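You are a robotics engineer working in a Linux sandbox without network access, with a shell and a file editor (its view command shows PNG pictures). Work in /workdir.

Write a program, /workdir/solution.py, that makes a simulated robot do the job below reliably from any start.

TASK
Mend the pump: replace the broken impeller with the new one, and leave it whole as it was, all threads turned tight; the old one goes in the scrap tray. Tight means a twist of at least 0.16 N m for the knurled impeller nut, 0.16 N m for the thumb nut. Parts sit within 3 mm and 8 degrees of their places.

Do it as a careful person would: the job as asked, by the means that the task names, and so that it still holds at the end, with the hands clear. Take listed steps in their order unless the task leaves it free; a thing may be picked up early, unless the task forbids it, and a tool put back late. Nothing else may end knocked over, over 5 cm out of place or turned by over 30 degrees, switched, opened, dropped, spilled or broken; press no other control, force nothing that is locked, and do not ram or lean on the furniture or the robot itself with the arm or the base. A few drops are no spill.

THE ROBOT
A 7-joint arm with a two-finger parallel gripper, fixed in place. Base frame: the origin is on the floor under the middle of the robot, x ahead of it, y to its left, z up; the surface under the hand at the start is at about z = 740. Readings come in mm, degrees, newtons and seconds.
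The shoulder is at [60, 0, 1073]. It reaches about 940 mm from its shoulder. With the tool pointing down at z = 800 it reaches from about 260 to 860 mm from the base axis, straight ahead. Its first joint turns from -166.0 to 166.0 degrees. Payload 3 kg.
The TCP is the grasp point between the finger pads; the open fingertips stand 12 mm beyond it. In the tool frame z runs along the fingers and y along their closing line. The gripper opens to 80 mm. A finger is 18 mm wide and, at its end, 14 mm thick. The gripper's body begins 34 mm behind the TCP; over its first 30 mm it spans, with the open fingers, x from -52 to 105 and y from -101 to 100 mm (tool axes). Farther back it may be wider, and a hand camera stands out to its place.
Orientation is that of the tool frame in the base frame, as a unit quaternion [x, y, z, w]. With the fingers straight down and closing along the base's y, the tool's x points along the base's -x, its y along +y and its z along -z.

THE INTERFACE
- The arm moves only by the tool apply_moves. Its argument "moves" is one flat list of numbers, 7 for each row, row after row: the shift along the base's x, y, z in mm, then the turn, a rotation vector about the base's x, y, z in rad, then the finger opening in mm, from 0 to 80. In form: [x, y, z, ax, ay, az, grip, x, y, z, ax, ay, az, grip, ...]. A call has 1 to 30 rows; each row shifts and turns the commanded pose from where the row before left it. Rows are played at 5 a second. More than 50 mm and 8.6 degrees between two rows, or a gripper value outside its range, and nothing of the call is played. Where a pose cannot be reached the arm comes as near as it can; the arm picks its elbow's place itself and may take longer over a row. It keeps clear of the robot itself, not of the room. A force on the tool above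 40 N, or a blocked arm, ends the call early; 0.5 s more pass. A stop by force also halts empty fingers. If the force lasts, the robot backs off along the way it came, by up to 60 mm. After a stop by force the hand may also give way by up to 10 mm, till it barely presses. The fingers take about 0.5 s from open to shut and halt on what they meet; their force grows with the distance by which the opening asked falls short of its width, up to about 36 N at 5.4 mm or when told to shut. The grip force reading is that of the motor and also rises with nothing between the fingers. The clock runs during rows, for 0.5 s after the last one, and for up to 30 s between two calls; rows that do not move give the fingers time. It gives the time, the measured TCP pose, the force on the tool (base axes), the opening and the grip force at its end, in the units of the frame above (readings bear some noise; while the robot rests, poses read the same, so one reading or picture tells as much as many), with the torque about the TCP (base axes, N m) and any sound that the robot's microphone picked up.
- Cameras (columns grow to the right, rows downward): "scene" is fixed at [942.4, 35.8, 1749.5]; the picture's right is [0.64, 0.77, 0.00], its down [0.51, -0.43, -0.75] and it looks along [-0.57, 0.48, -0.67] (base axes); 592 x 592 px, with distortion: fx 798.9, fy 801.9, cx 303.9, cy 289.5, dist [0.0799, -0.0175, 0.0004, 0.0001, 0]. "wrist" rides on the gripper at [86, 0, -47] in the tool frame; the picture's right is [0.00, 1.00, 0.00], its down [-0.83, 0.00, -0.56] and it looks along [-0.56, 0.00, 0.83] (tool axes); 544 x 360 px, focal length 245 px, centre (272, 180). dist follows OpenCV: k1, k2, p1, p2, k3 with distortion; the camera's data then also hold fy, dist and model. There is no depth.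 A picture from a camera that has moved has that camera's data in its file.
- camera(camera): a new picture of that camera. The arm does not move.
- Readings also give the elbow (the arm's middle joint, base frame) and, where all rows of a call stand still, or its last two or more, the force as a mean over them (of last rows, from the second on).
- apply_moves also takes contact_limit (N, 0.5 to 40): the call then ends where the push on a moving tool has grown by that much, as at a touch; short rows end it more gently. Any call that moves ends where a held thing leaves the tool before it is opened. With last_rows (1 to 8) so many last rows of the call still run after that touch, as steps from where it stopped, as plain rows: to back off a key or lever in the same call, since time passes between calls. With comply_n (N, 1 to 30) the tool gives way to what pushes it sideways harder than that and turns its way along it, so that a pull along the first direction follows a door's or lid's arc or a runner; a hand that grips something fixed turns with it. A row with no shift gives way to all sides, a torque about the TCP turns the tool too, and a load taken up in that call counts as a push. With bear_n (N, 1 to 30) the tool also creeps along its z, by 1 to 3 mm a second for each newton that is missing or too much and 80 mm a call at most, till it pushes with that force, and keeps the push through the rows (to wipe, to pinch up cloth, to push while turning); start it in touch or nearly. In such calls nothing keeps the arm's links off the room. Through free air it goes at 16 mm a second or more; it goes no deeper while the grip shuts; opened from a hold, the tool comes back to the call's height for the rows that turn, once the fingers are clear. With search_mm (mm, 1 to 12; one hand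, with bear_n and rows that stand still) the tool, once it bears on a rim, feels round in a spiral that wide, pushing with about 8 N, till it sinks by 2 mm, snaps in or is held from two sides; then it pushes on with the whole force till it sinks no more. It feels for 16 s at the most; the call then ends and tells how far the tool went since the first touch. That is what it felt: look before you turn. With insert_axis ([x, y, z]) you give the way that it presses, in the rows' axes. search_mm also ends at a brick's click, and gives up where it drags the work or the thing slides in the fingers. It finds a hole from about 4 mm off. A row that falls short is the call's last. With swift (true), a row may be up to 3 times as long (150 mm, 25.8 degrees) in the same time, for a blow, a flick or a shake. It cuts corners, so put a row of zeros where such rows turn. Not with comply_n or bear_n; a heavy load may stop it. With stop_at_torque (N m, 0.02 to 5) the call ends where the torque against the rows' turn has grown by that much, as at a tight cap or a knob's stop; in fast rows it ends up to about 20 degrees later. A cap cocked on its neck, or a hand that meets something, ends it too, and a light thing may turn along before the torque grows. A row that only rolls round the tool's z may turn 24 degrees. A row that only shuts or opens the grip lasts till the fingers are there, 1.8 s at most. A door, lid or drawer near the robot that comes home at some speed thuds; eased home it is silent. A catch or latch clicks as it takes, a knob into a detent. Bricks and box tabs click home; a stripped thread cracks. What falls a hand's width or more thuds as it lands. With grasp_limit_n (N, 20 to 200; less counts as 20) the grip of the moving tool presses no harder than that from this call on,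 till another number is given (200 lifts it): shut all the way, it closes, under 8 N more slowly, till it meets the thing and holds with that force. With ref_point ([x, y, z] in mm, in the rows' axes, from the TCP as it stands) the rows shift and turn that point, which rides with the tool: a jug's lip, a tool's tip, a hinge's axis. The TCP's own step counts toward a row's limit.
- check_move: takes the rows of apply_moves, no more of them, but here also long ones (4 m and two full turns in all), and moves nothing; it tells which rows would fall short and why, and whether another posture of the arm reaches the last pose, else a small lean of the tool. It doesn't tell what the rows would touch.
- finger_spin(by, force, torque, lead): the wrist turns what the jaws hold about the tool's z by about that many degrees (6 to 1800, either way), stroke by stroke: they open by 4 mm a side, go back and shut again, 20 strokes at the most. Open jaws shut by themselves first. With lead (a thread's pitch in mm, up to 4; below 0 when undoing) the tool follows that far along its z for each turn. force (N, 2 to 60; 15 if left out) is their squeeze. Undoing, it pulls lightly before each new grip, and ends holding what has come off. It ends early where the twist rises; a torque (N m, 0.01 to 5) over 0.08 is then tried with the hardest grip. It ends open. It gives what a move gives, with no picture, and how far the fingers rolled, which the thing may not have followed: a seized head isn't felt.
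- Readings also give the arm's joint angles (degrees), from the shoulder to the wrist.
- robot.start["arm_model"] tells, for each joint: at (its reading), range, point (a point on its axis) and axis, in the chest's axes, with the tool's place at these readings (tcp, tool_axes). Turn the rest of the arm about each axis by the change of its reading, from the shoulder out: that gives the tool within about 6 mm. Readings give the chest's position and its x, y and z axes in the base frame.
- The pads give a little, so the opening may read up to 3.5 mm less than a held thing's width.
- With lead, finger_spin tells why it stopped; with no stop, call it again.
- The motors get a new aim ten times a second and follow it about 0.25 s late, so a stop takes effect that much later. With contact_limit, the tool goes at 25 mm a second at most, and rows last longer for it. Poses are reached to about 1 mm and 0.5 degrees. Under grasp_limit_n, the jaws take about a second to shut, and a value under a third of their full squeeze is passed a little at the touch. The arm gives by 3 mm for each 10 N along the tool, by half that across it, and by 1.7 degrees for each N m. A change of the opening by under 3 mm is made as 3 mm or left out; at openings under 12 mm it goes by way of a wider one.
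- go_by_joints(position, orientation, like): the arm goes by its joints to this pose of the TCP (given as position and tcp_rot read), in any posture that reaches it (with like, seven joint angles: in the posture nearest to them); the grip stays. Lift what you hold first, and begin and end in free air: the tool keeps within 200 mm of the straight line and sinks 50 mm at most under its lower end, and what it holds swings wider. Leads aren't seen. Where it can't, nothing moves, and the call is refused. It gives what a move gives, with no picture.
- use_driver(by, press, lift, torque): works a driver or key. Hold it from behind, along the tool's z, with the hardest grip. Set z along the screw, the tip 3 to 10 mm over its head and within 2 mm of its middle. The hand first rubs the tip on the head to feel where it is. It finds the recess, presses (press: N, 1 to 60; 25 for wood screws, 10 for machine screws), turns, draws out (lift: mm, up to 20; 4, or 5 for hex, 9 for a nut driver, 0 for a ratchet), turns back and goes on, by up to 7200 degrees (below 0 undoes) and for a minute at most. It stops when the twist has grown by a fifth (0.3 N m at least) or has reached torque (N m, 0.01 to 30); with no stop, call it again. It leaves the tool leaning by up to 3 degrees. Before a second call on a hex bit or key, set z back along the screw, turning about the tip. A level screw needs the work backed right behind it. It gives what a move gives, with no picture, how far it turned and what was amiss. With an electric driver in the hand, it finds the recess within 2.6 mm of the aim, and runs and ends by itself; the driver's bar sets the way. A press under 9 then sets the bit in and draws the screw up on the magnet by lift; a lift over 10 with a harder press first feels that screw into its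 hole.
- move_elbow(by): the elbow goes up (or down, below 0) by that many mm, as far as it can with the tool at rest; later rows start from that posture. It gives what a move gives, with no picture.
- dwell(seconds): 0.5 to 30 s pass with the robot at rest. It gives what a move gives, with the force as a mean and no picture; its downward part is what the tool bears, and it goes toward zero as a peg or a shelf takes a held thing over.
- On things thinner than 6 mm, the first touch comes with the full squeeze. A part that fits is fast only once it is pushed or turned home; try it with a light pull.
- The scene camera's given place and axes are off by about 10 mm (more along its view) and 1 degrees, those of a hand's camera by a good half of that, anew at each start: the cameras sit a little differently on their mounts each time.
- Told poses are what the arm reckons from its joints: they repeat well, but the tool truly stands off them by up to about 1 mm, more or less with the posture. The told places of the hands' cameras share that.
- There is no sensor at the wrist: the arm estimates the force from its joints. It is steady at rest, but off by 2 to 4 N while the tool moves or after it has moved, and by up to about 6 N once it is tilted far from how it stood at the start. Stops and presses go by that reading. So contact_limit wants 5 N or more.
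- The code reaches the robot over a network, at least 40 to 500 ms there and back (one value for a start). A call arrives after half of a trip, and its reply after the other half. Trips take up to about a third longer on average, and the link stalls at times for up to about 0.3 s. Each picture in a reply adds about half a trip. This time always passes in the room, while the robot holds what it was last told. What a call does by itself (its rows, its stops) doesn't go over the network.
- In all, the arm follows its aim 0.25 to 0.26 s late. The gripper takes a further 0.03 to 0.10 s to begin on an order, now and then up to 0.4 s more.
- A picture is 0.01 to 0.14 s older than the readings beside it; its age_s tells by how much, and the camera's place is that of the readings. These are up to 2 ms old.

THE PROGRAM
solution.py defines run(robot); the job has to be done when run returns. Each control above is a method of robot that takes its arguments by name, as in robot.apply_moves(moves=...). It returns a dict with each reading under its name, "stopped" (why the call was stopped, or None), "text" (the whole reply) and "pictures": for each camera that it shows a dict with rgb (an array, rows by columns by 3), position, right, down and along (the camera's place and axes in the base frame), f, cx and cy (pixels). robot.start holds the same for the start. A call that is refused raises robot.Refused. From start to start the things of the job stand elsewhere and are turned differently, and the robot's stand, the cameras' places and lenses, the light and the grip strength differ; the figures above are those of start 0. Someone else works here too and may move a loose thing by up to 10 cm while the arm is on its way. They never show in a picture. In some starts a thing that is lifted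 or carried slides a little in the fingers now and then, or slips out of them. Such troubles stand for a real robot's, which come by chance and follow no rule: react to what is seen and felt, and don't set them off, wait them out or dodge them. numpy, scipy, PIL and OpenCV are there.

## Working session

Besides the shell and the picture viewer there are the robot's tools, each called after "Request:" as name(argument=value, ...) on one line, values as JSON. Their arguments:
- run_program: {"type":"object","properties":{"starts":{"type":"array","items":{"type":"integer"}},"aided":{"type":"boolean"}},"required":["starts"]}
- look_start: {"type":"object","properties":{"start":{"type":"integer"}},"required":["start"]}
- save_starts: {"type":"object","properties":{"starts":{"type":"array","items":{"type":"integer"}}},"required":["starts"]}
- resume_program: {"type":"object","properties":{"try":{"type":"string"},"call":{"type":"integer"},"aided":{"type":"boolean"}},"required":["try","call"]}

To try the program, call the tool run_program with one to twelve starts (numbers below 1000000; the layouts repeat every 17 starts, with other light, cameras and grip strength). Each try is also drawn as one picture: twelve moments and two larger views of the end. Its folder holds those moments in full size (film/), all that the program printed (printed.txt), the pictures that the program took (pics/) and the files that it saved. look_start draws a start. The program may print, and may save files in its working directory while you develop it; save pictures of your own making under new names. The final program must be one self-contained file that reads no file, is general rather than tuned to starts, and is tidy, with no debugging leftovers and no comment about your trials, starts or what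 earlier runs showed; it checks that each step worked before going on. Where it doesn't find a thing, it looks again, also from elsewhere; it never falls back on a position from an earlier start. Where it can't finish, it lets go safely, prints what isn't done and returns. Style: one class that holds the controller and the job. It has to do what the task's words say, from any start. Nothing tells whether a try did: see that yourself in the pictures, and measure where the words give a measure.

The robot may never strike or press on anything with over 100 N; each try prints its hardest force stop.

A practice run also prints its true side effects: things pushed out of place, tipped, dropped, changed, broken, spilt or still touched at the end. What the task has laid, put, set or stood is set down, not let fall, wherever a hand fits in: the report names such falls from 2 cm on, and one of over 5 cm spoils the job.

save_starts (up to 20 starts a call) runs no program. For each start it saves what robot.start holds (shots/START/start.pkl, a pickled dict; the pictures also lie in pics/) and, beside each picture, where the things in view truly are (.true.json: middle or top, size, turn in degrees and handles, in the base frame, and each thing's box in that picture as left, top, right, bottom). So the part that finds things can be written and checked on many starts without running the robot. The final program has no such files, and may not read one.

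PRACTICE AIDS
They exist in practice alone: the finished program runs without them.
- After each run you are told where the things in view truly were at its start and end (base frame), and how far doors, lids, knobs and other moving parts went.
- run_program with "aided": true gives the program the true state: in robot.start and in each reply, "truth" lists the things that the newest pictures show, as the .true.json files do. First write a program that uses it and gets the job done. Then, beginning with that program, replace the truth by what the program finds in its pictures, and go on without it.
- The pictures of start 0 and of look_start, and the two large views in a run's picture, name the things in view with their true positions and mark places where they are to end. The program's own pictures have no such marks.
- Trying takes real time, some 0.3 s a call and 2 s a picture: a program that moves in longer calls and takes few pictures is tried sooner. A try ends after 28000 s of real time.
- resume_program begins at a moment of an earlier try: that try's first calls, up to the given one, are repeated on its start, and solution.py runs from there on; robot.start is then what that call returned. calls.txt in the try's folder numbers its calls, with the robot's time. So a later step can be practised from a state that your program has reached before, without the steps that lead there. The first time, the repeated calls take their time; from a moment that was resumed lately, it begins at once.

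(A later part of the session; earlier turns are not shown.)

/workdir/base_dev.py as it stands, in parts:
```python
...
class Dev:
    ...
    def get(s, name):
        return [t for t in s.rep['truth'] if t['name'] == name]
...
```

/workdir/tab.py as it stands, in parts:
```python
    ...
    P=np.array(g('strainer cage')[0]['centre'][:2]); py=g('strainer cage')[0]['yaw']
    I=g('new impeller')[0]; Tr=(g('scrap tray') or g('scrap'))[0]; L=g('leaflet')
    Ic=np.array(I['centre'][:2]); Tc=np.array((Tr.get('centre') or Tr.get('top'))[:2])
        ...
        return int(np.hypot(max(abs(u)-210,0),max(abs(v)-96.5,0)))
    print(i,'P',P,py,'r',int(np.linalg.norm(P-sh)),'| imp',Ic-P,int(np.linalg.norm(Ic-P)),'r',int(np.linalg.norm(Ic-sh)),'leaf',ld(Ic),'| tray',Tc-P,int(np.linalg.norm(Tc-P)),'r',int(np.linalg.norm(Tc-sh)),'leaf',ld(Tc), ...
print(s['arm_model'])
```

View /workdir/v/a.png

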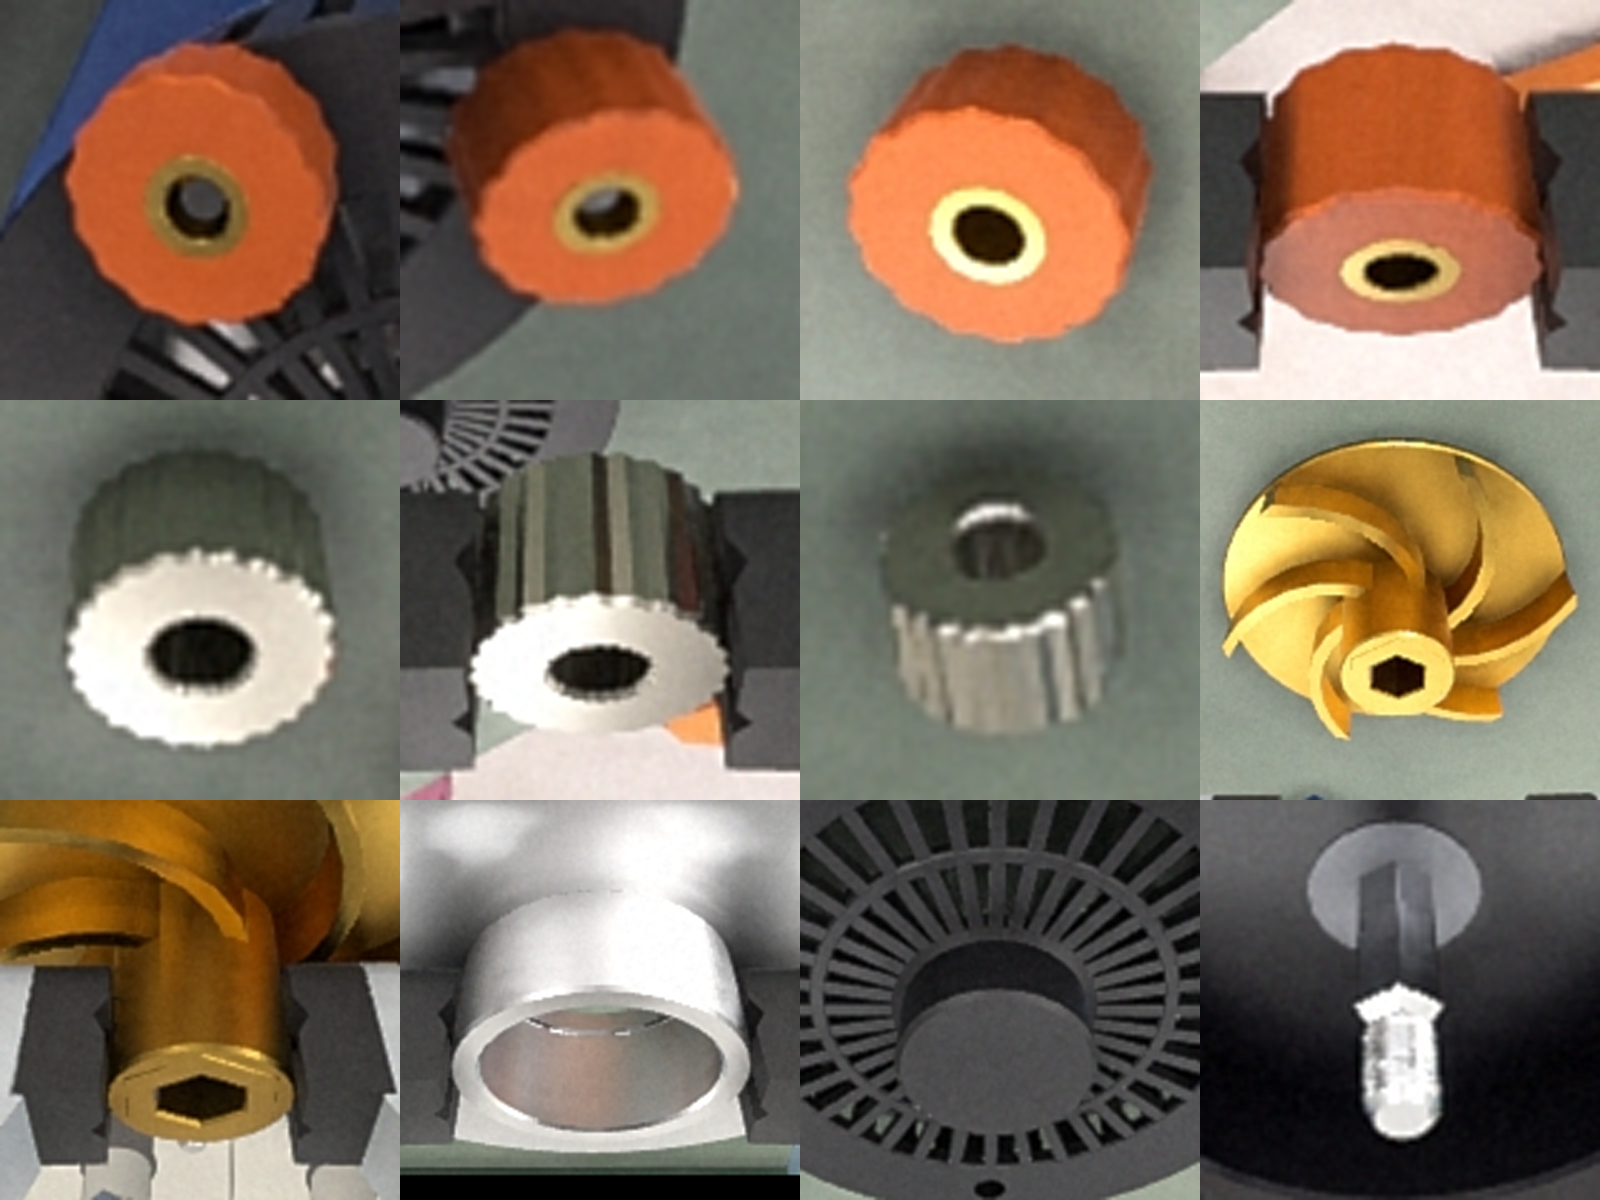

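```bash
cd /workdir; cat > vis.py <<'E'
import numpy as np, cv2
from types import SimpleNamespace as Record
from scipy.optimize import least_squares
from scipy.spatial.transform import Rotation

UP = np.array([0.0, 0.0, 1.0])
STUD_RADIUS = 54.0
STUD_ANGLES = np.radians([90, 210, 330])
STUDS = STUD_RADIUS * np.c_[np.cos(STUD_ANGLES), np.sin(STUD_ANGLES), np.zeros(3)]

class Vis:
    mount = np.zeros(6)

    @staticmethod
    def outline(rings):
        rows = []
        for kind, radius, z, count in rings:
            for centre in (STUDS if kind == 'holes' else np.zeros((1, 3))):
                angle = (np.arange(count) + 0.5) * 2 * np.pi / count
                facing = np.radians(60) * np.round(angle / np.radians(60)) if kind == 'hex' else angle
                reach = radius / np.cos(angle - facing)
                rows.append(np.c_[centre[0] + reach * np.cos(angle), centre[1] + reach * np.sin(angle), np.full(count, z),
                                  np.cos(facing), np.sin(facing), np.zeros(count),
                                  np.tile([-1 if kind in ('foot', 'under') else 1, kind in ('rim', 'foot'),
                                           kind in ('bore', 'under', 'holes', 'hex'), kind in ('holes', 'hex')], (count, 1))])
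        return np.vstack(rows)

    def view_of(self, pic):
        rgb = np.asarray(pic['rgb'], np.uint8)
        view = Record(rgb=rgb, told=(np.array(pic['position'], float), np.array([pic['right'], pic['down'], pic['along']], float)),
                      focal=np.array([pic['f'], pic.get('fy', pic['f'])]), middle=np.array([pic['cx'], pic['cy']]),
                      log=cv2.GaussianBlur(np.log(rgb.astype(np.float32) + 20), (0, 0), 0.8),
                      hsv=cv2.cvtColor(cv2.GaussianBlur(rgb, (0, 0), 0.8).astype(np.float32) / 255, cv2.COLOR_RGB2HSV))
        return self.mounted(view, self.mount)

    @staticmethod
    def mounted(view, mount):
        origin, axes = view.told
        view.origin = origin + mount[:3] @ axes
        view.axes = Rotation.from_rotvec(mount[3:] / 100).as_matrix() @ axes
        return view

    @staticmethod
    def project(view, points):
        local = (points - view.origin) @ view.axes.T
        return local[..., :2] / np.maximum(local[..., 2:], 1.0) * view.focal + view.middle

    @staticmethod
    def on_plane(view, pixels, z):
        flat = (np.asarray(pixels, float) - view.middle) / view.focal
        ray = flat @ view.axes[:2] + view.axes[2]
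        return view.origin + ray * (z - view.origin[2]) / np.minimum(ray[..., 2:], -1e-3)

    @staticmethod
    def sample(image, pixels):
        flat = pixels.reshape(-1, 2).astype(np.float32)
        grid = np.resize(flat, (len(flat) // 1024 + 1, 1024, 2))
        values = cv2.remap(image, grid, None, cv2.INTER_LINEAR, borderMode=cv2.BORDER_REPLICATE)
        return values.reshape(-1, *image.shape[2:])[:len(flat)].reshape(*pixels.shape[:-1], *image.shape[2:])

    def edges(self, view, model, place, rot):
        turn = rot.as_matrix()
        points = np.asarray(place)[..., None, :] + model[:, :3] @ turn.T
        outward = model[:, 3:6] @ turn.T
        pixels = self.project(view, points)
        along = self.project(view, points + 0.1 * np.cross(turn[:, 2], outward)) - pixels
        sight = view.origin - points
        above = sight @ turn[:, 2]
        normal = along[..., ::-1] * [-1, 1] / (np.linalg.norm(along, axis=-1, keepdims=True) + 1e-9) * np.sign(above)[..., None]
        slant = 0.1 * np.linalg.norm(sight, axis=-1)
        seen = (above * model[:, 6] > slant) | ((model[:, 7] > 0) & ((sight * outward).sum(-1) > slant))
        size = np.array(view.rgb.shape[1::-1])
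        return pixels, normal, seen & (pixels > 2).all(-1) & (pixels < size - 3).all(-1)

    @staticmethod
    def contrast(step, dark):
        return np.where(dark > 0, step.mean(-1), np.sqrt((step ** 2).mean(-1)))

    def match(self, view, model, places, rot):
        pixels, normal, seen = self.edges(view, model, places, rot)
        across, along = (self.sample(view.log, pixels + way) - self.sample(view.log, pixels - way)
                         for way in (1.3 * normal, 1.3 * normal[..., ::-1] * [-1, 1]))
        strength = self.contrast(across, model[:, 8]) - np.sqrt((along ** 2).mean(-1))
        strength = np.maximum(strength, 0)
        return (strength / (strength + 0.08) * seen).sum(-1) / np.maximum(seen.sum(-1), 0.4 * len(model))

    def fit(self, view, model, pose_of, spread, reaches=(4, 2.5, 1.5, 1.5)):
        spread = np.asarray(spread, float); x = np.zeros(len(spread))
        for reach in reaches:
            pixels, normal, seen = self.edges(view, model, *pose_of(x))
            offsets = np.arange(-reach - 0.75, reach + 0.76, 0.25)
            profile = self.sample(view.log, pixels[:, None] + offsets[:, None] * normal[:, None])
            linear = np.exp(profile)
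            step = (linear[:, 4:] - linear[:, :-4]) / cv2.blur(linear.mean(-1), (len(offsets), 1)).mean(1)[:, None, None]
            strength = self.contrast(step, model[:, 8:9]); offsets = offsets[2:-2]
            peak = (strength[:, 1:-1] >= strength[:, :-2]) & (strength[:, 1:-1] >= strength[:, 2:])
            best = 1 + np.argmax(peak * strength[:, 1:-1] * np.exp(-0.5 * (offsets[1:-1] / reach) ** 2), 1)
            index = np.arange(len(model))
            a, b, c = (strength[index, best + k] for k in (-1, 0, 1))
            shift = offsets[best] + 0.25 * np.clip(0.5 * (a - c) / np.minimum(a - 2 * b + c, -1e-6), -1, 1)
            weight = seen * peak[index, best - 1] * np.clip(b / 0.08, 0, 1) * (b > 0.02)
            found = pixels + shift[:, None] * normal
            def miss(x):
                place, rot = pose_of(x)
                return ((self.project(view, place + rot.apply(model[:, :3])) - found) * normal).sum(1)
            for _ in range(3):
                error = miss(x)
                slope = np.array([miss(x + 0.01 * e) - error for e in np.eye(len(x))]).T / 0.01
                w = weight / (1 + (error / (0.35 * reach)) ** 2) ** 2
                x = x - np.linalg.solve(slope.T * w @ slope + np.diag(spread ** -2), slope.T * w @ error + x / spread ** 2)
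        error = miss(x)
        self.last = (error, weight, seen, pixels, found)
        return x, (weight * (np.abs(error) < 0.9)).sum() / max(seen.sum(), 0.4 * len(model))
E
cat > t1.py <<'E'
import pickle,sys,time
from vis import *
V=Vis()
thumb=V.outline([('rim',12.2,14,32),('foot',12.2,0,32),('mark',5.0,14,24),('bore',3.0,14,12)])
I=Rotation.identity()
def spot(view,guess,R):
    g=np.arange(-R,R+.1,1.0); places=guess+np.stack(np.meshgrid(g,g,[0]),-1).reshape(-1,3)
    s=V.match(view,thumb,places,I); p=places[s.argmax()]
    x,q=V.fit(view,thumb,lambda x:(p+x,I),[3,3,3]); return p+x,q,s.max()
for st in sys.argv[1:]:
    D=[pickle.load(open(f'runs/019_start{st}/c{k}.pkl','rb')) for k in range(10)]
    T=pickle.load(open(f'shots/{st}/start.pkl','rb'))
    c=[t for t in D[0]['truth'] if t['name']=='strainer cage'][0]; P=np.array([*c['centre'][:2],838.]); yaw=c['yaw']
    V.mount=np.zeros(6); views=[V.view_of(d['pic']) for d in D]
    nuts=P+Rotation.from_euler('z',yaw,degrees=True).apply(STUDS); t0=time.time()
    for R in (14,2):
        obs=[]
        for k,v in enumerate(views):
            for j in range(3):
                p,q,s=spot(v,nuts[j],R)
                if q>.55: obs.append((k,j,V.project(v,p+14*UP),q,s))
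        def nuts_of(x): return P+x[6:9]+Rotation.from_euler('z',yaw+x[9],degrees=True).apply(STUDS)
        def res(x,use=range(10)):
            for v in views: V.mounted(v,x[:6])
            n=nuts_of(x)+14*UP
            return np.r_[np.concatenate([V.project(views[k],n[j])-u for k,j,u,*_ in obs if k in use]),x[:3]/20,x[3:6]/4]
        r=least_squares(res,np.zeros(10),loss='soft_l1',f_scale=.5); nuts=nuts_of(r.x); e=res(r.x)[:-6].reshape(-1,2)
    print(st,len(obs),np.round(r.x,2),'rms',np.round(np.sqrt((e**2).mean()),2),'q',np.round(np.percentile([o[3] for o in obs],[0,50]),2),round(time.time()-t0,1))
    print('    ',[round(float(np.sqrt((e[[o[0]==k for o in obs]]**2).mean())),1) for k in range(10)], np.round(least_squares(res,np.zeros(10),args=([0,1,3,4,5,8,9],)).x[6:],2),np.round(least_squares(res,np.zeros(10),args=([0,1,3,4,5,6,7],)).x[6:],2))
E
python3 t1.py 0 1 3 6 7 9 10 12 13 15 16 2>&1 | grep -v -i warn
```

```text
0 30 [-3.03 -3.71  3.29  0.12 -0.1  -0.01 -0.8   0.51  0.4   0.12] rms 0.23 q [0.7  0.89] 1.1
     [0.1, 0.2, 0.1, 0.2, 0.2, 0.3, 0.3, 0.3, 0.3, 0.2] [-0.77  0.52  0.37 -0.01] [-0.84  0.51  0.34  0.25]
1 30 [ 1.76 -3.48  1.96 -0.73 -1.13 -0.74 -1.21 -0.37 -0.17 -0.11] rms 0.16 q [0.68 0.9 ] 1.0
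     [0.1, 0.1, 0.1, 0.2, 0.2, 0.2, 0.2, 0.1, 0.2, 0.2] [-1.24 -0.36 -0.34 -0.18] [-1.24 -0.38  0.06 -0.07]
3 30 [ 1.44  0.36 -9.97 -0.52 -0.94  0.52 -0.21  0.07  0.08  0.01] rms 0.19 q [0.68 0.91] 1.0
     [0.1, 0.1, 0.1, 0.1, 0.2, 0.1, 0.3, 0.3, 0.1, 0.2] [-0.18  0.1  -0.23 -0.07] [-0.24  0.08  0.56 -0.03]
6 30 [ 2.1   4.57  2.91 -0.57 -0.34 -1.01 -0.16  0.37  0.66  0.07] rms 0.22 q [0.6  0.88] 1.0
     [0.1, 0.1, 0.1, 0.3, 0.4, 0.3, 0.1, 0.3, 0.1, 0.2] [-0.18  0.32  0.39  0.07] [-0.17  0.34  0.93 -0.01]
7 30 [ 0.66  0.31  2.49  0.84  0.23 -0.73  0.48 -0.66 -0.61 -0.04] rms 0.22 q [0.69 0.89] 1.0
     [0.4, 0.2, 0.1, 0.2, 0.2, 0.3, 0.2, 0.2, 0.2, 0.1] [ 0.51 -0.65 -0.47 -0.16] [ 0.5  -0.61 -0.83 -0.03]
9 30 [ 2.21 -3.09  9.08  1.76 -0.58 -0.66 -0.49 -0.69 -0.71 -0.1 ] rms 0.17 q [0.7  0.89] 1.0
     [0.2, 0.2, 0.2, 0.2, 0.1, 0.2, 0.2, 0.2, 0.1, 0.1] [-0.47 -0.65 -0.59  0.04] [-0.46 -0.69 -0.7  -0.17]
10 30 [ 2.59  2.51 -1.22  1.37  0.45  0.68 -0.41 -0.47 -0.8   0.52] rms 0.19 q [0.69 0.9 ] 0.9
     [0.1, 0.1, 0.1, 0.2, 0.2, 0.2, 0.1, 0.3, 0.3, 0.1] [-0.39 -0.44 -1.02  0.4 ] [-0.43 -0.42 -0.4   0.54]
12 30 [ 5.73  2.18 -5.34  1.17 -0.09 -0.09  0.22 -0.22 -0.18 -0.1 ] rms 0.2 q [0.7  0.89] 0.9
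     [0.1, 0.1, 0.2, 0.2, 0.1, 0.2, 0.2, 0.2, 0.2, 0.2] [ 0.18 -0.19 -0.31  0.02] [ 0.23 -0.17 -0.04 -0.26]
13 30 [-1.15  0.74  8.49 -1.01  1.04  0.05 -0.74  0.4   0.2   0.  ] rms 0.27 q [0.7  0.87] 0.8
     [0.2, 0.1, 0.2, 0.2, 0.4, 0.3, 0.2, 0.4, 0.2, 0.3] [-0.78  0.41  0.05  0.13] [-0.72  0.44  0.46 -0.18]
15 30 [ 6.850e+00  5.000e+00 -1.171e+01 -2.700e-01  5.200e-01 -7.400e-01
 -4.100e-01 -4.100e-01 -3.800e-01  1.000e-02] rms 0.18 q [0.67 0.92] 0.9
     [0.1, 0.1, 0.2, 0.3, 0.3, 0.2, 0.2, 0.3, 0.1, 0.1] [-0.36 -0.36 -0.47  0.01] [-0.4  -0.39 -0.23  0.1 ]
16 30 [ 0.08  2.74 -0.6   0.24 -0.16 -0.19  0.19  0.11 -0.05 -0.04] rms 0.2 q [0.69 0.87] 1.0
     [0.1, 0.1, 0.1, 0.2, 0.3, 0.2, 0.3, 0.2, 0.1, 0.2] [ 0.15  0.07 -0.38 -0.06] [ 0.17  0.09  0.36 -0.06]
```

```bash
cd /workdir; cat > t2.py <<'E'
import pickle,sys,time,glob
from vis import *
V=Vis(); V.mount=np.array([-3.03,-3.71,3.29,0.12,-0.1,-0.01])
RZ=lambda a:Rotation.from_euler('z',a,degrees=True)
parts={
 'thumb nut':([('rim',12.2,14,32),('foot',12.2,0,32),('mark',5.0,14,24),('bore',3.0,14,12)],7),
 'knurled impeller nut':([('rim',11.2,14,32),('foot',11.2,0,32),('bore',4.2,14,24)],7),
 'suction plate':([('rim',64,4,96),('foot',64,0,96),('holes',3.5,4,16),('rim',21,19,40),('mark',17,19,40)],9.5),
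 'strainer cage':([('rim',64,28,96),('foot',64,0,96),('holes',3.5,28,16),('rim',17,43,40)],21.5),
 'new impeller':([('rim',38,3,64),('foot',38,0,64),('rim',11.5,27,32),('hex',5.2,27,36)],13.5)}
files=glob.glob('runs/0[01][0-9]_start0/*.pkl'); tiles=[]
for name,(rings,half) in parts.items():
    data=[]
    for f in files:
        d=pickle.load(open(f,'rb'))
        if d['pic']['rgb'].shape[0]!=360: continue
        for t in d['truth'] or []:
            if t['name']==name and t['tilt']==0 and abs(t['centre'][2]-740-half)<1.1:
                v=V.view_of(d['pic']); p=np.array([*t['centre'][:2],740.4]); u=V.project(v,p+half*UP)
                if 90<u[0]<450 and 60<u[1]<250 and np.linalg.norm(p-v.origin)<230: data.append([v,p,t['yaw']+(30 if 'new' in name else 0),f])
    data=data[:40]
    for it in range(3):
        m=V.outline(rings); ms=[V.outline([r]) for r in rings]; rid=np.concatenate([[i]*len(a) for i,a in enumerate(ms)]); acc=[]; Q=[]
        for D in data:
            v,p,y,f=D
            x,q=V.fit(v,m,lambda x:(p+[x[0],x[1],0],RZ(y+x[2])),[3,3,5]); D[1]=p+[x[0],x[1],0]; D[2]=y+x[2]; Q.append(q)
            acc.append(V.last)
        new=[]
        for i,r in enumerate(rings):
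            def res(x):
                mm=V.outline([(r[0],r[1]+x[0],r[2]+x[1],r[3])]); out=[]
                for (v,p,y,f),(e,w,s,px,found) in zip(data,acc):
                    u,n,_=V.edges(v,mm,p,RZ(y)); out.append(((u-found[rid==i])*n).sum(1)*w[rid==i])
                return np.r_[np.concatenate(out),x[1]*3]
            x=least_squares(res,[0,0],loss='cauchy',f_scale=.4).x; new.append((r[0],round(r[1]+x[0],2),round(r[2]+x[1],2),r[3]))
        rings=new
    print(name,len(data),rings,np.round(np.percentile(Q,[0,25,50,100]),2))
    for D in data[:3]:
        v,p,y,f=D; u,n,s=V.edges(v,m,p,RZ(y)); c=u.mean(0); h=np.abs(u-c).max()+8; k=200/h
        im=cv2.warpAffine(v.rgb[...,::-1].copy(),np.array([[k,0,200-k*c[0]],[0,k,200-k*c[1]]]),(400,400),flags=cv2.INTER_CUBIC)
        for a in u[s]: cv2.circle(im,tuple(np.round((a-c)*k+200).astype(int)),1,(255,0,255),-1)
        tiles.append(im)
while len(tiles)%5: tiles.append(tiles[0]*0)
cv2.imwrite('v/a.png',np.vstack([np.hstack(tiles[i:i+5]) for i in range(0,len(tiles),5)]))
E
python3 t2.py 2>&1 | sed 's/np.float64//g'
```

```text
thumb nut 13 [('rim', (12.19), (13.75), 32), ('foot', (12.1), (0.47), 32), ('mark', (4.94), (14.34), 24), ('bore', (3.2), (14.07), 12)] [0.7  0.95 0.97 1.  ]
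knurled impeller nut 3 [('rim', (11.03), (13.98), 32), ('foot', (11.15), (0.68), 32), ('bore', (4.47), (14.08), 24)] [0.98 0.99 1.   1.  ]
suction plate 5 [('rim', (63.84), (3.66), 96), ('foot', (63.41), (0.08), 96), ('holes', (3.57), (4.06), 16), ('rim', (19.89), (19.01), 40), ('mark', (16.57), (18.5), 40)] [0.85 0.86 0.88 0.95]
strainer cage 2 [('rim', (64.05), (27.74), 96), ('foot', (63.82), (-0.0), 96), ('holes', (3.61), (28.26), 16), ('rim', (16.88), (42.16), 40)] [0.88 0.88 0.88 0.89]
new impeller 7 [('rim', (38.71), (3.04), 64), ('foot', (38.64), (2.61), 64), ('rim', (11.07), (27.07), 32), ('hex', (5.38), (27.26), 36)] [0.76 0.77 0.78 0.87]
```

View /workdir/v/a.png

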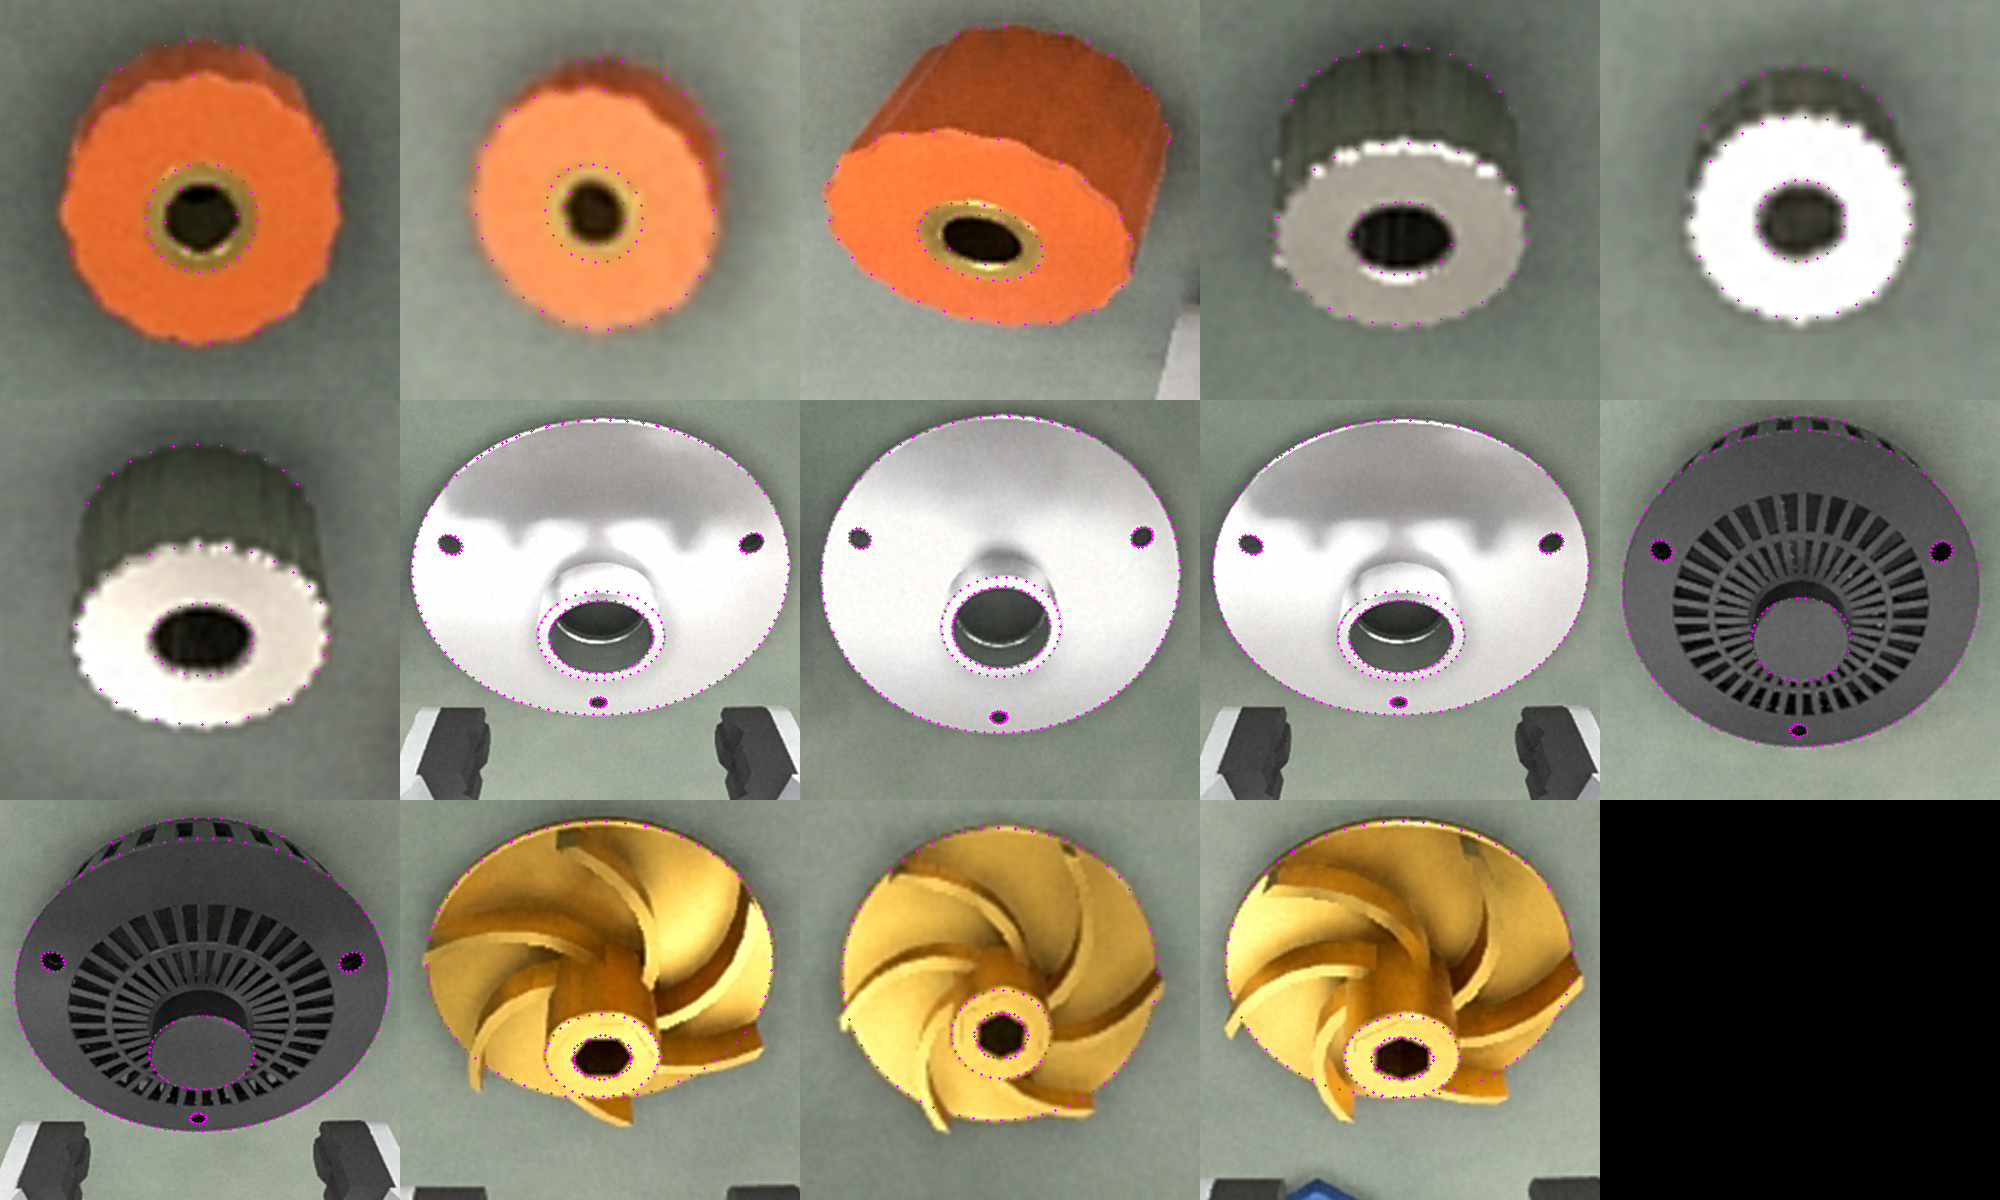

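```bash
cd /workdir; cat > t3.py <<'E'
import pickle,sys,time,glob
from vis import *
V=Vis(); V.mount=np.array([-3.03,-3.71,3.29,0.12,-0.1,-0.01])
tiles=[]
def ortho(f,c,z,h=140):
    v=V.view_of(pickle.load(open(f,'rb'))['pic']); g=np.linspace(-h,h,480)
    X,Y=np.meshgrid(c[0]+g,c[1]-g); im=V.sample(v.rgb,V.project(v,np.dstack([X,Y,X*0+z])))[...,::-1].copy()
    for r in range(20,h,20): cv2.circle(im,(240,240),int(r*240/h),(0,255,255) if r%100 else (255,0,255),1)
    cv2.line(im,(0,240),(480,240),(0,255,255));cv2.line(im,(240,0),(240,480),(0,255,255)); tiles.append(im)
for z in (780,795):
    for f in ('c3','c2'): ortho(f'runs/019_start0/{f}.pkl',(200,665),z)
    ortho('runs/016_start0/h647.pkl',(200,665),z)
    ortho('runs/019_start0/t0.pkl',(395,687) if z==780 else (200,665),770 if z==780 else z,100 if z==780 else 140)
cv2.imwrite('v/a.png',np.vstack([np.hstack(tiles[i:i+4]) for i in range(0,len(tiles),4)]))
d=pickle.load(open('runs/019_start0/c3.pkl','rb')); print({k:v for k,v in d['pic'].items() if k!='rgb'})
for k in range(10):
    d=pickle.load(open(f'runs/019_start0/c{k}.pkl','rb')); R=Rotation.from_quat(d['q']); print(np.round(R.inv().apply(np.array(d['pic']['position'])-d['p']),2),np.round(R.inv().apply(d['pic']['along']),4),np.round(R.inv().apply(d['pic']['right']),4))
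E
python3 t3.py
```

```text
{'position': array([263.3, 722.2, 952.6]), 'right': array([ 6.685e-01, -7.437e-01,  2.000e-04]), 'down': array([-0.6154, -0.553 ,  0.5616]), 'along': array([-0.4175, -0.3756, -0.8274]), 'f': 245.3, 'cx': 272.0, 'cy': 180.0, 'age_s': 0.014}
[ 8.556e+01 -5.000e-02 -4.786e+01] [-5.633e-01 -1.000e-04  8.262e-01] [-8.e-04  1.e+00 -4.e-04]
[ 85.56  -0.26 -47.47] [-0.5634 -0.0013  0.8262] [-3.0000e-04  1.0001e+00  1.2000e-03]
[ 85.62  -0.38 -47.86] [-0.561  -0.0012  0.8278] [1.0000e-04 1.0001e+00 1.5000e-03]
[ 85.76  -0.53 -48.06] [-0.561  -0.0012  0.8278] [1.0e-04 1.0e+00 1.7e-03]
[ 85.43  -0.61 -47.88] [-5.619e-01 -2.000e-04  8.272e-01] [-0.000e+00  9.999e-01  2.000e-04]
[ 85.68  -0.24 -47.55] [-0.5634  0.001   0.8263] [-0.0011  1.0001 -0.002 ]
[ 85.55  -0.32 -48.03] [-0.5636 -0.      0.8261] [-6.0000e-04  1.0001e+00 -5.0000e-04]
[ 85.45  -0.13 -48.01] [-0.563  -0.0011  0.8265] [-5.e-04  1.e+00  9.e-04]
[ 85.79  -0.26 -48.  ] [-0.5635 -0.0019  0.826 ] [-8.0e-04  1.0e+00  1.6e-03]
[ 85.55  -0.37 -47.85] [-5.635e-01 -4.000e-04  8.260e-01] [-1.e-03  1.e+00 -2.e-04]
```

View /workdir/v/a.png

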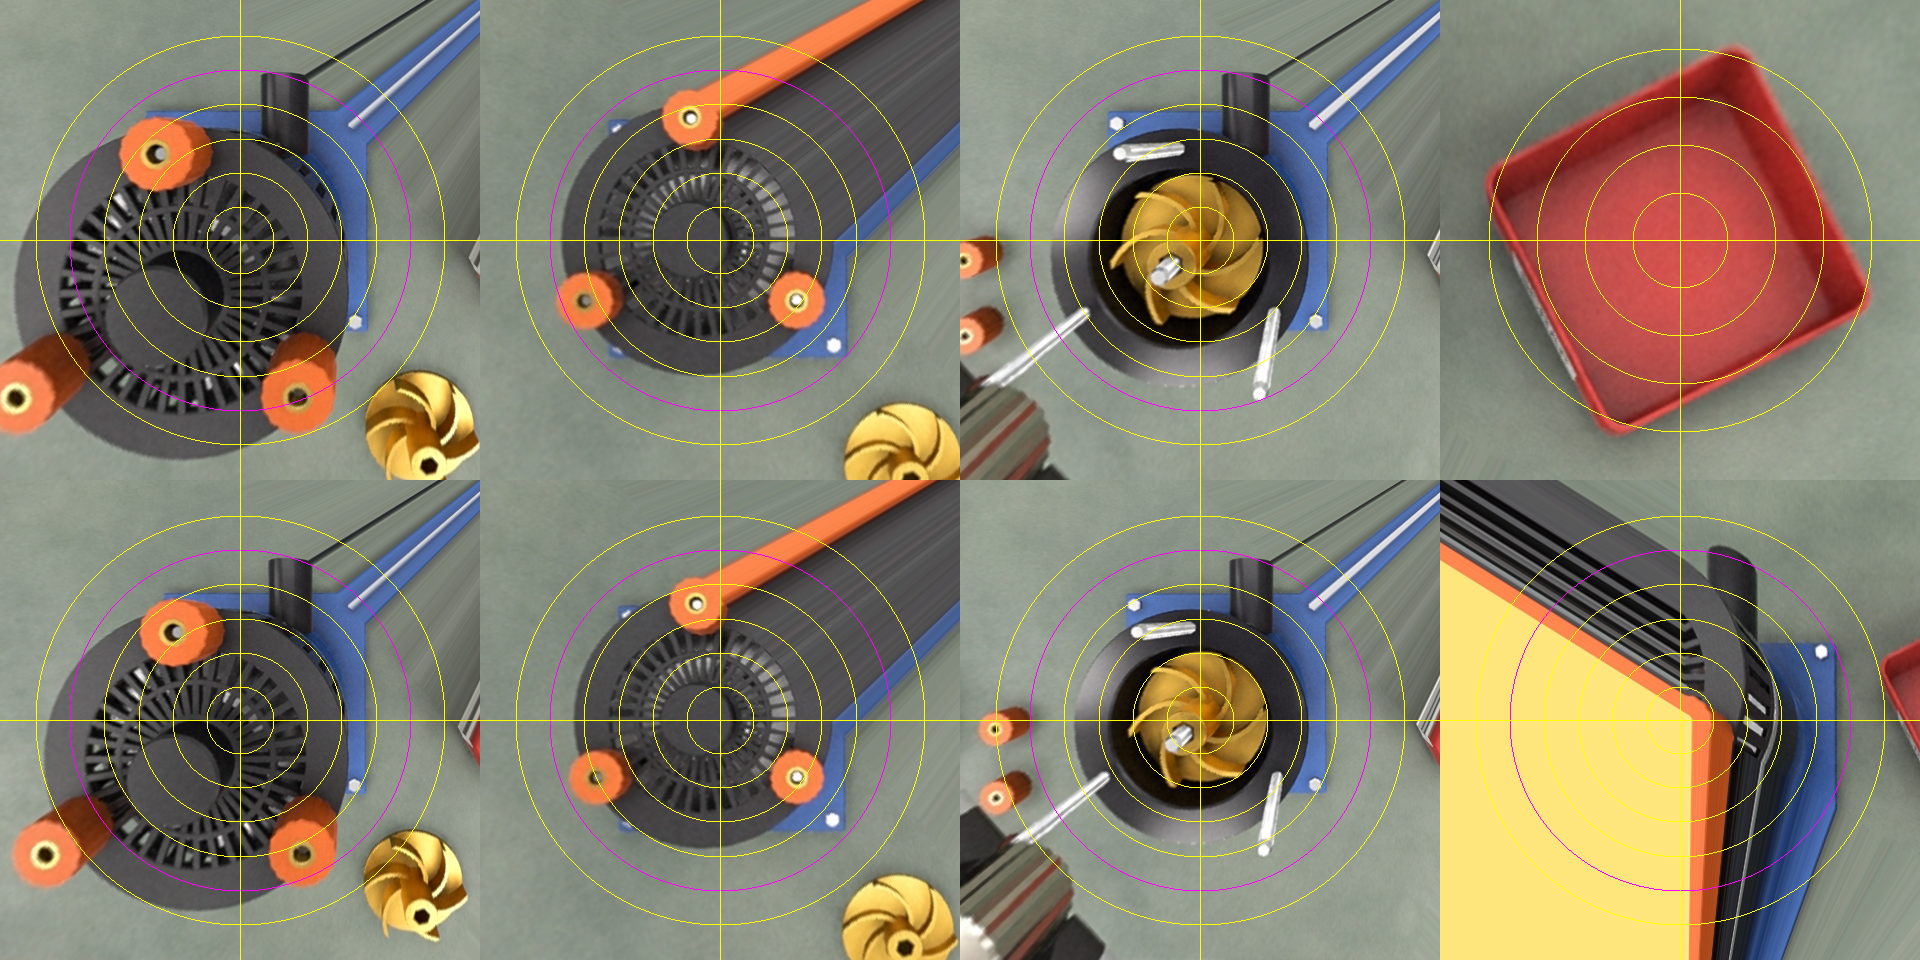

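```bash
cd /workdir; python3 - <<'E'
import pickle,numpy as np
from scipy.spatial.transform import Rotation
for i in range(0,12):
    s=pickle.load(open(f'shots/{i}/start.pkl','rb')); R=Rotation.from_quat(s['tcp_rot']); p=s['pictures']['wrist']
    print(np.round(R.inv().apply(np.array(p['position'])-s['position']),2),np.round(R.inv().apply(p['along']),4),np.round(R.inv().apply(p['right']),4),p['f'],p['rgb'].shape,[k for k in p if k in('dist','fy')], s['pictures']['scene']['rgb'].shape, round(s['pictures']['scene']['f']))
E
```

```text
[ 85.6   -0.33 -47.9 ] [-5.622e-01  5.000e-04  8.270e-01] [-7.0e-04  1.0e+00 -1.1e-03] 245.3 (360, 544, 3) [] (592, 592, 3) 799
[ 8.590e+01 -3.000e-02 -4.803e+01] [-5.634e-01 -4.000e-04  8.262e-01] [1.e-04 1.e+00 6.e-04] 245.3 (360, 544, 3) [] (592, 592, 3) 594
[ 85.6  -0.1 -47.8] [-0.5616  0.0016  0.8274] [ 7.0e-04  1.0e+00 -1.3e-03] 245.3 (360, 544, 3) [] (592, 592, 3) 589
[ 85.5   0.  -47.9] [-5.626e-01 -6.000e-04  8.268e-01] [-1.e-04  1.e+00  6.e-04] 245.3 (360, 544, 3) [] (592, 592, 3) 544
[ 85.5  -0.3 -47.8] [-0.563  -0.0014  0.8264] [5.0e-04 1.0e+00 1.9e-03] 245.3 (360, 544, 3) [] (592, 592, 3) 681
[ 85.6  -0.3 -48. ] [-0.5629  0.0011  0.8264] [-2.0e-04  1.0e+00 -1.4e-03] 245.3 (360, 544, 3) [] (592, 592, 3) 675
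[ 85.8  -0.3 -47.9] [-0.5617  0.0022  0.8273] [ 0.0011  1.     -0.0019] 245.3 (360, 544, 3) [] (592, 592, 3) 755
[ 85.7   -0.17 -47.83] [-0.5619  0.      0.8273] [0.0021 1.     0.0014] 245.3 (360, 544, 3) [] (592, 592, 3) 474
[ 85.7  -0.4 -47.6] [-5.624e-01 -6.000e-04  8.268e-01] [9.0e-04 1.0e+00 1.4e-03] 245.3 (360, 544, 3) [] (592, 592, 3) 529
[ 8.570e+01 -7.000e-02 -4.763e+01] [-5.625e-01  5.000e-04  8.268e-01] [ 8.e-04  1.e+00 -3.e-04] 245.3 (360, 544, 3) [] (592, 592, 3) 662
[ 85.61  -0.12 -47.94] [-5.619e-01 -2.000e-04  8.272e-01] [2.e-04 1.e+00 3.e-04] 245.3 (360, 544, 3) [] (592, 592, 3) 799
[ 85.6  -0.1 -47.9] [-5.621e-01  8.000e-04  8.270e-01] [ 6.e-04  1.e+00 -5.e-04] 245.3 (360, 544, 3) [] (592, 592, 3) 518
```

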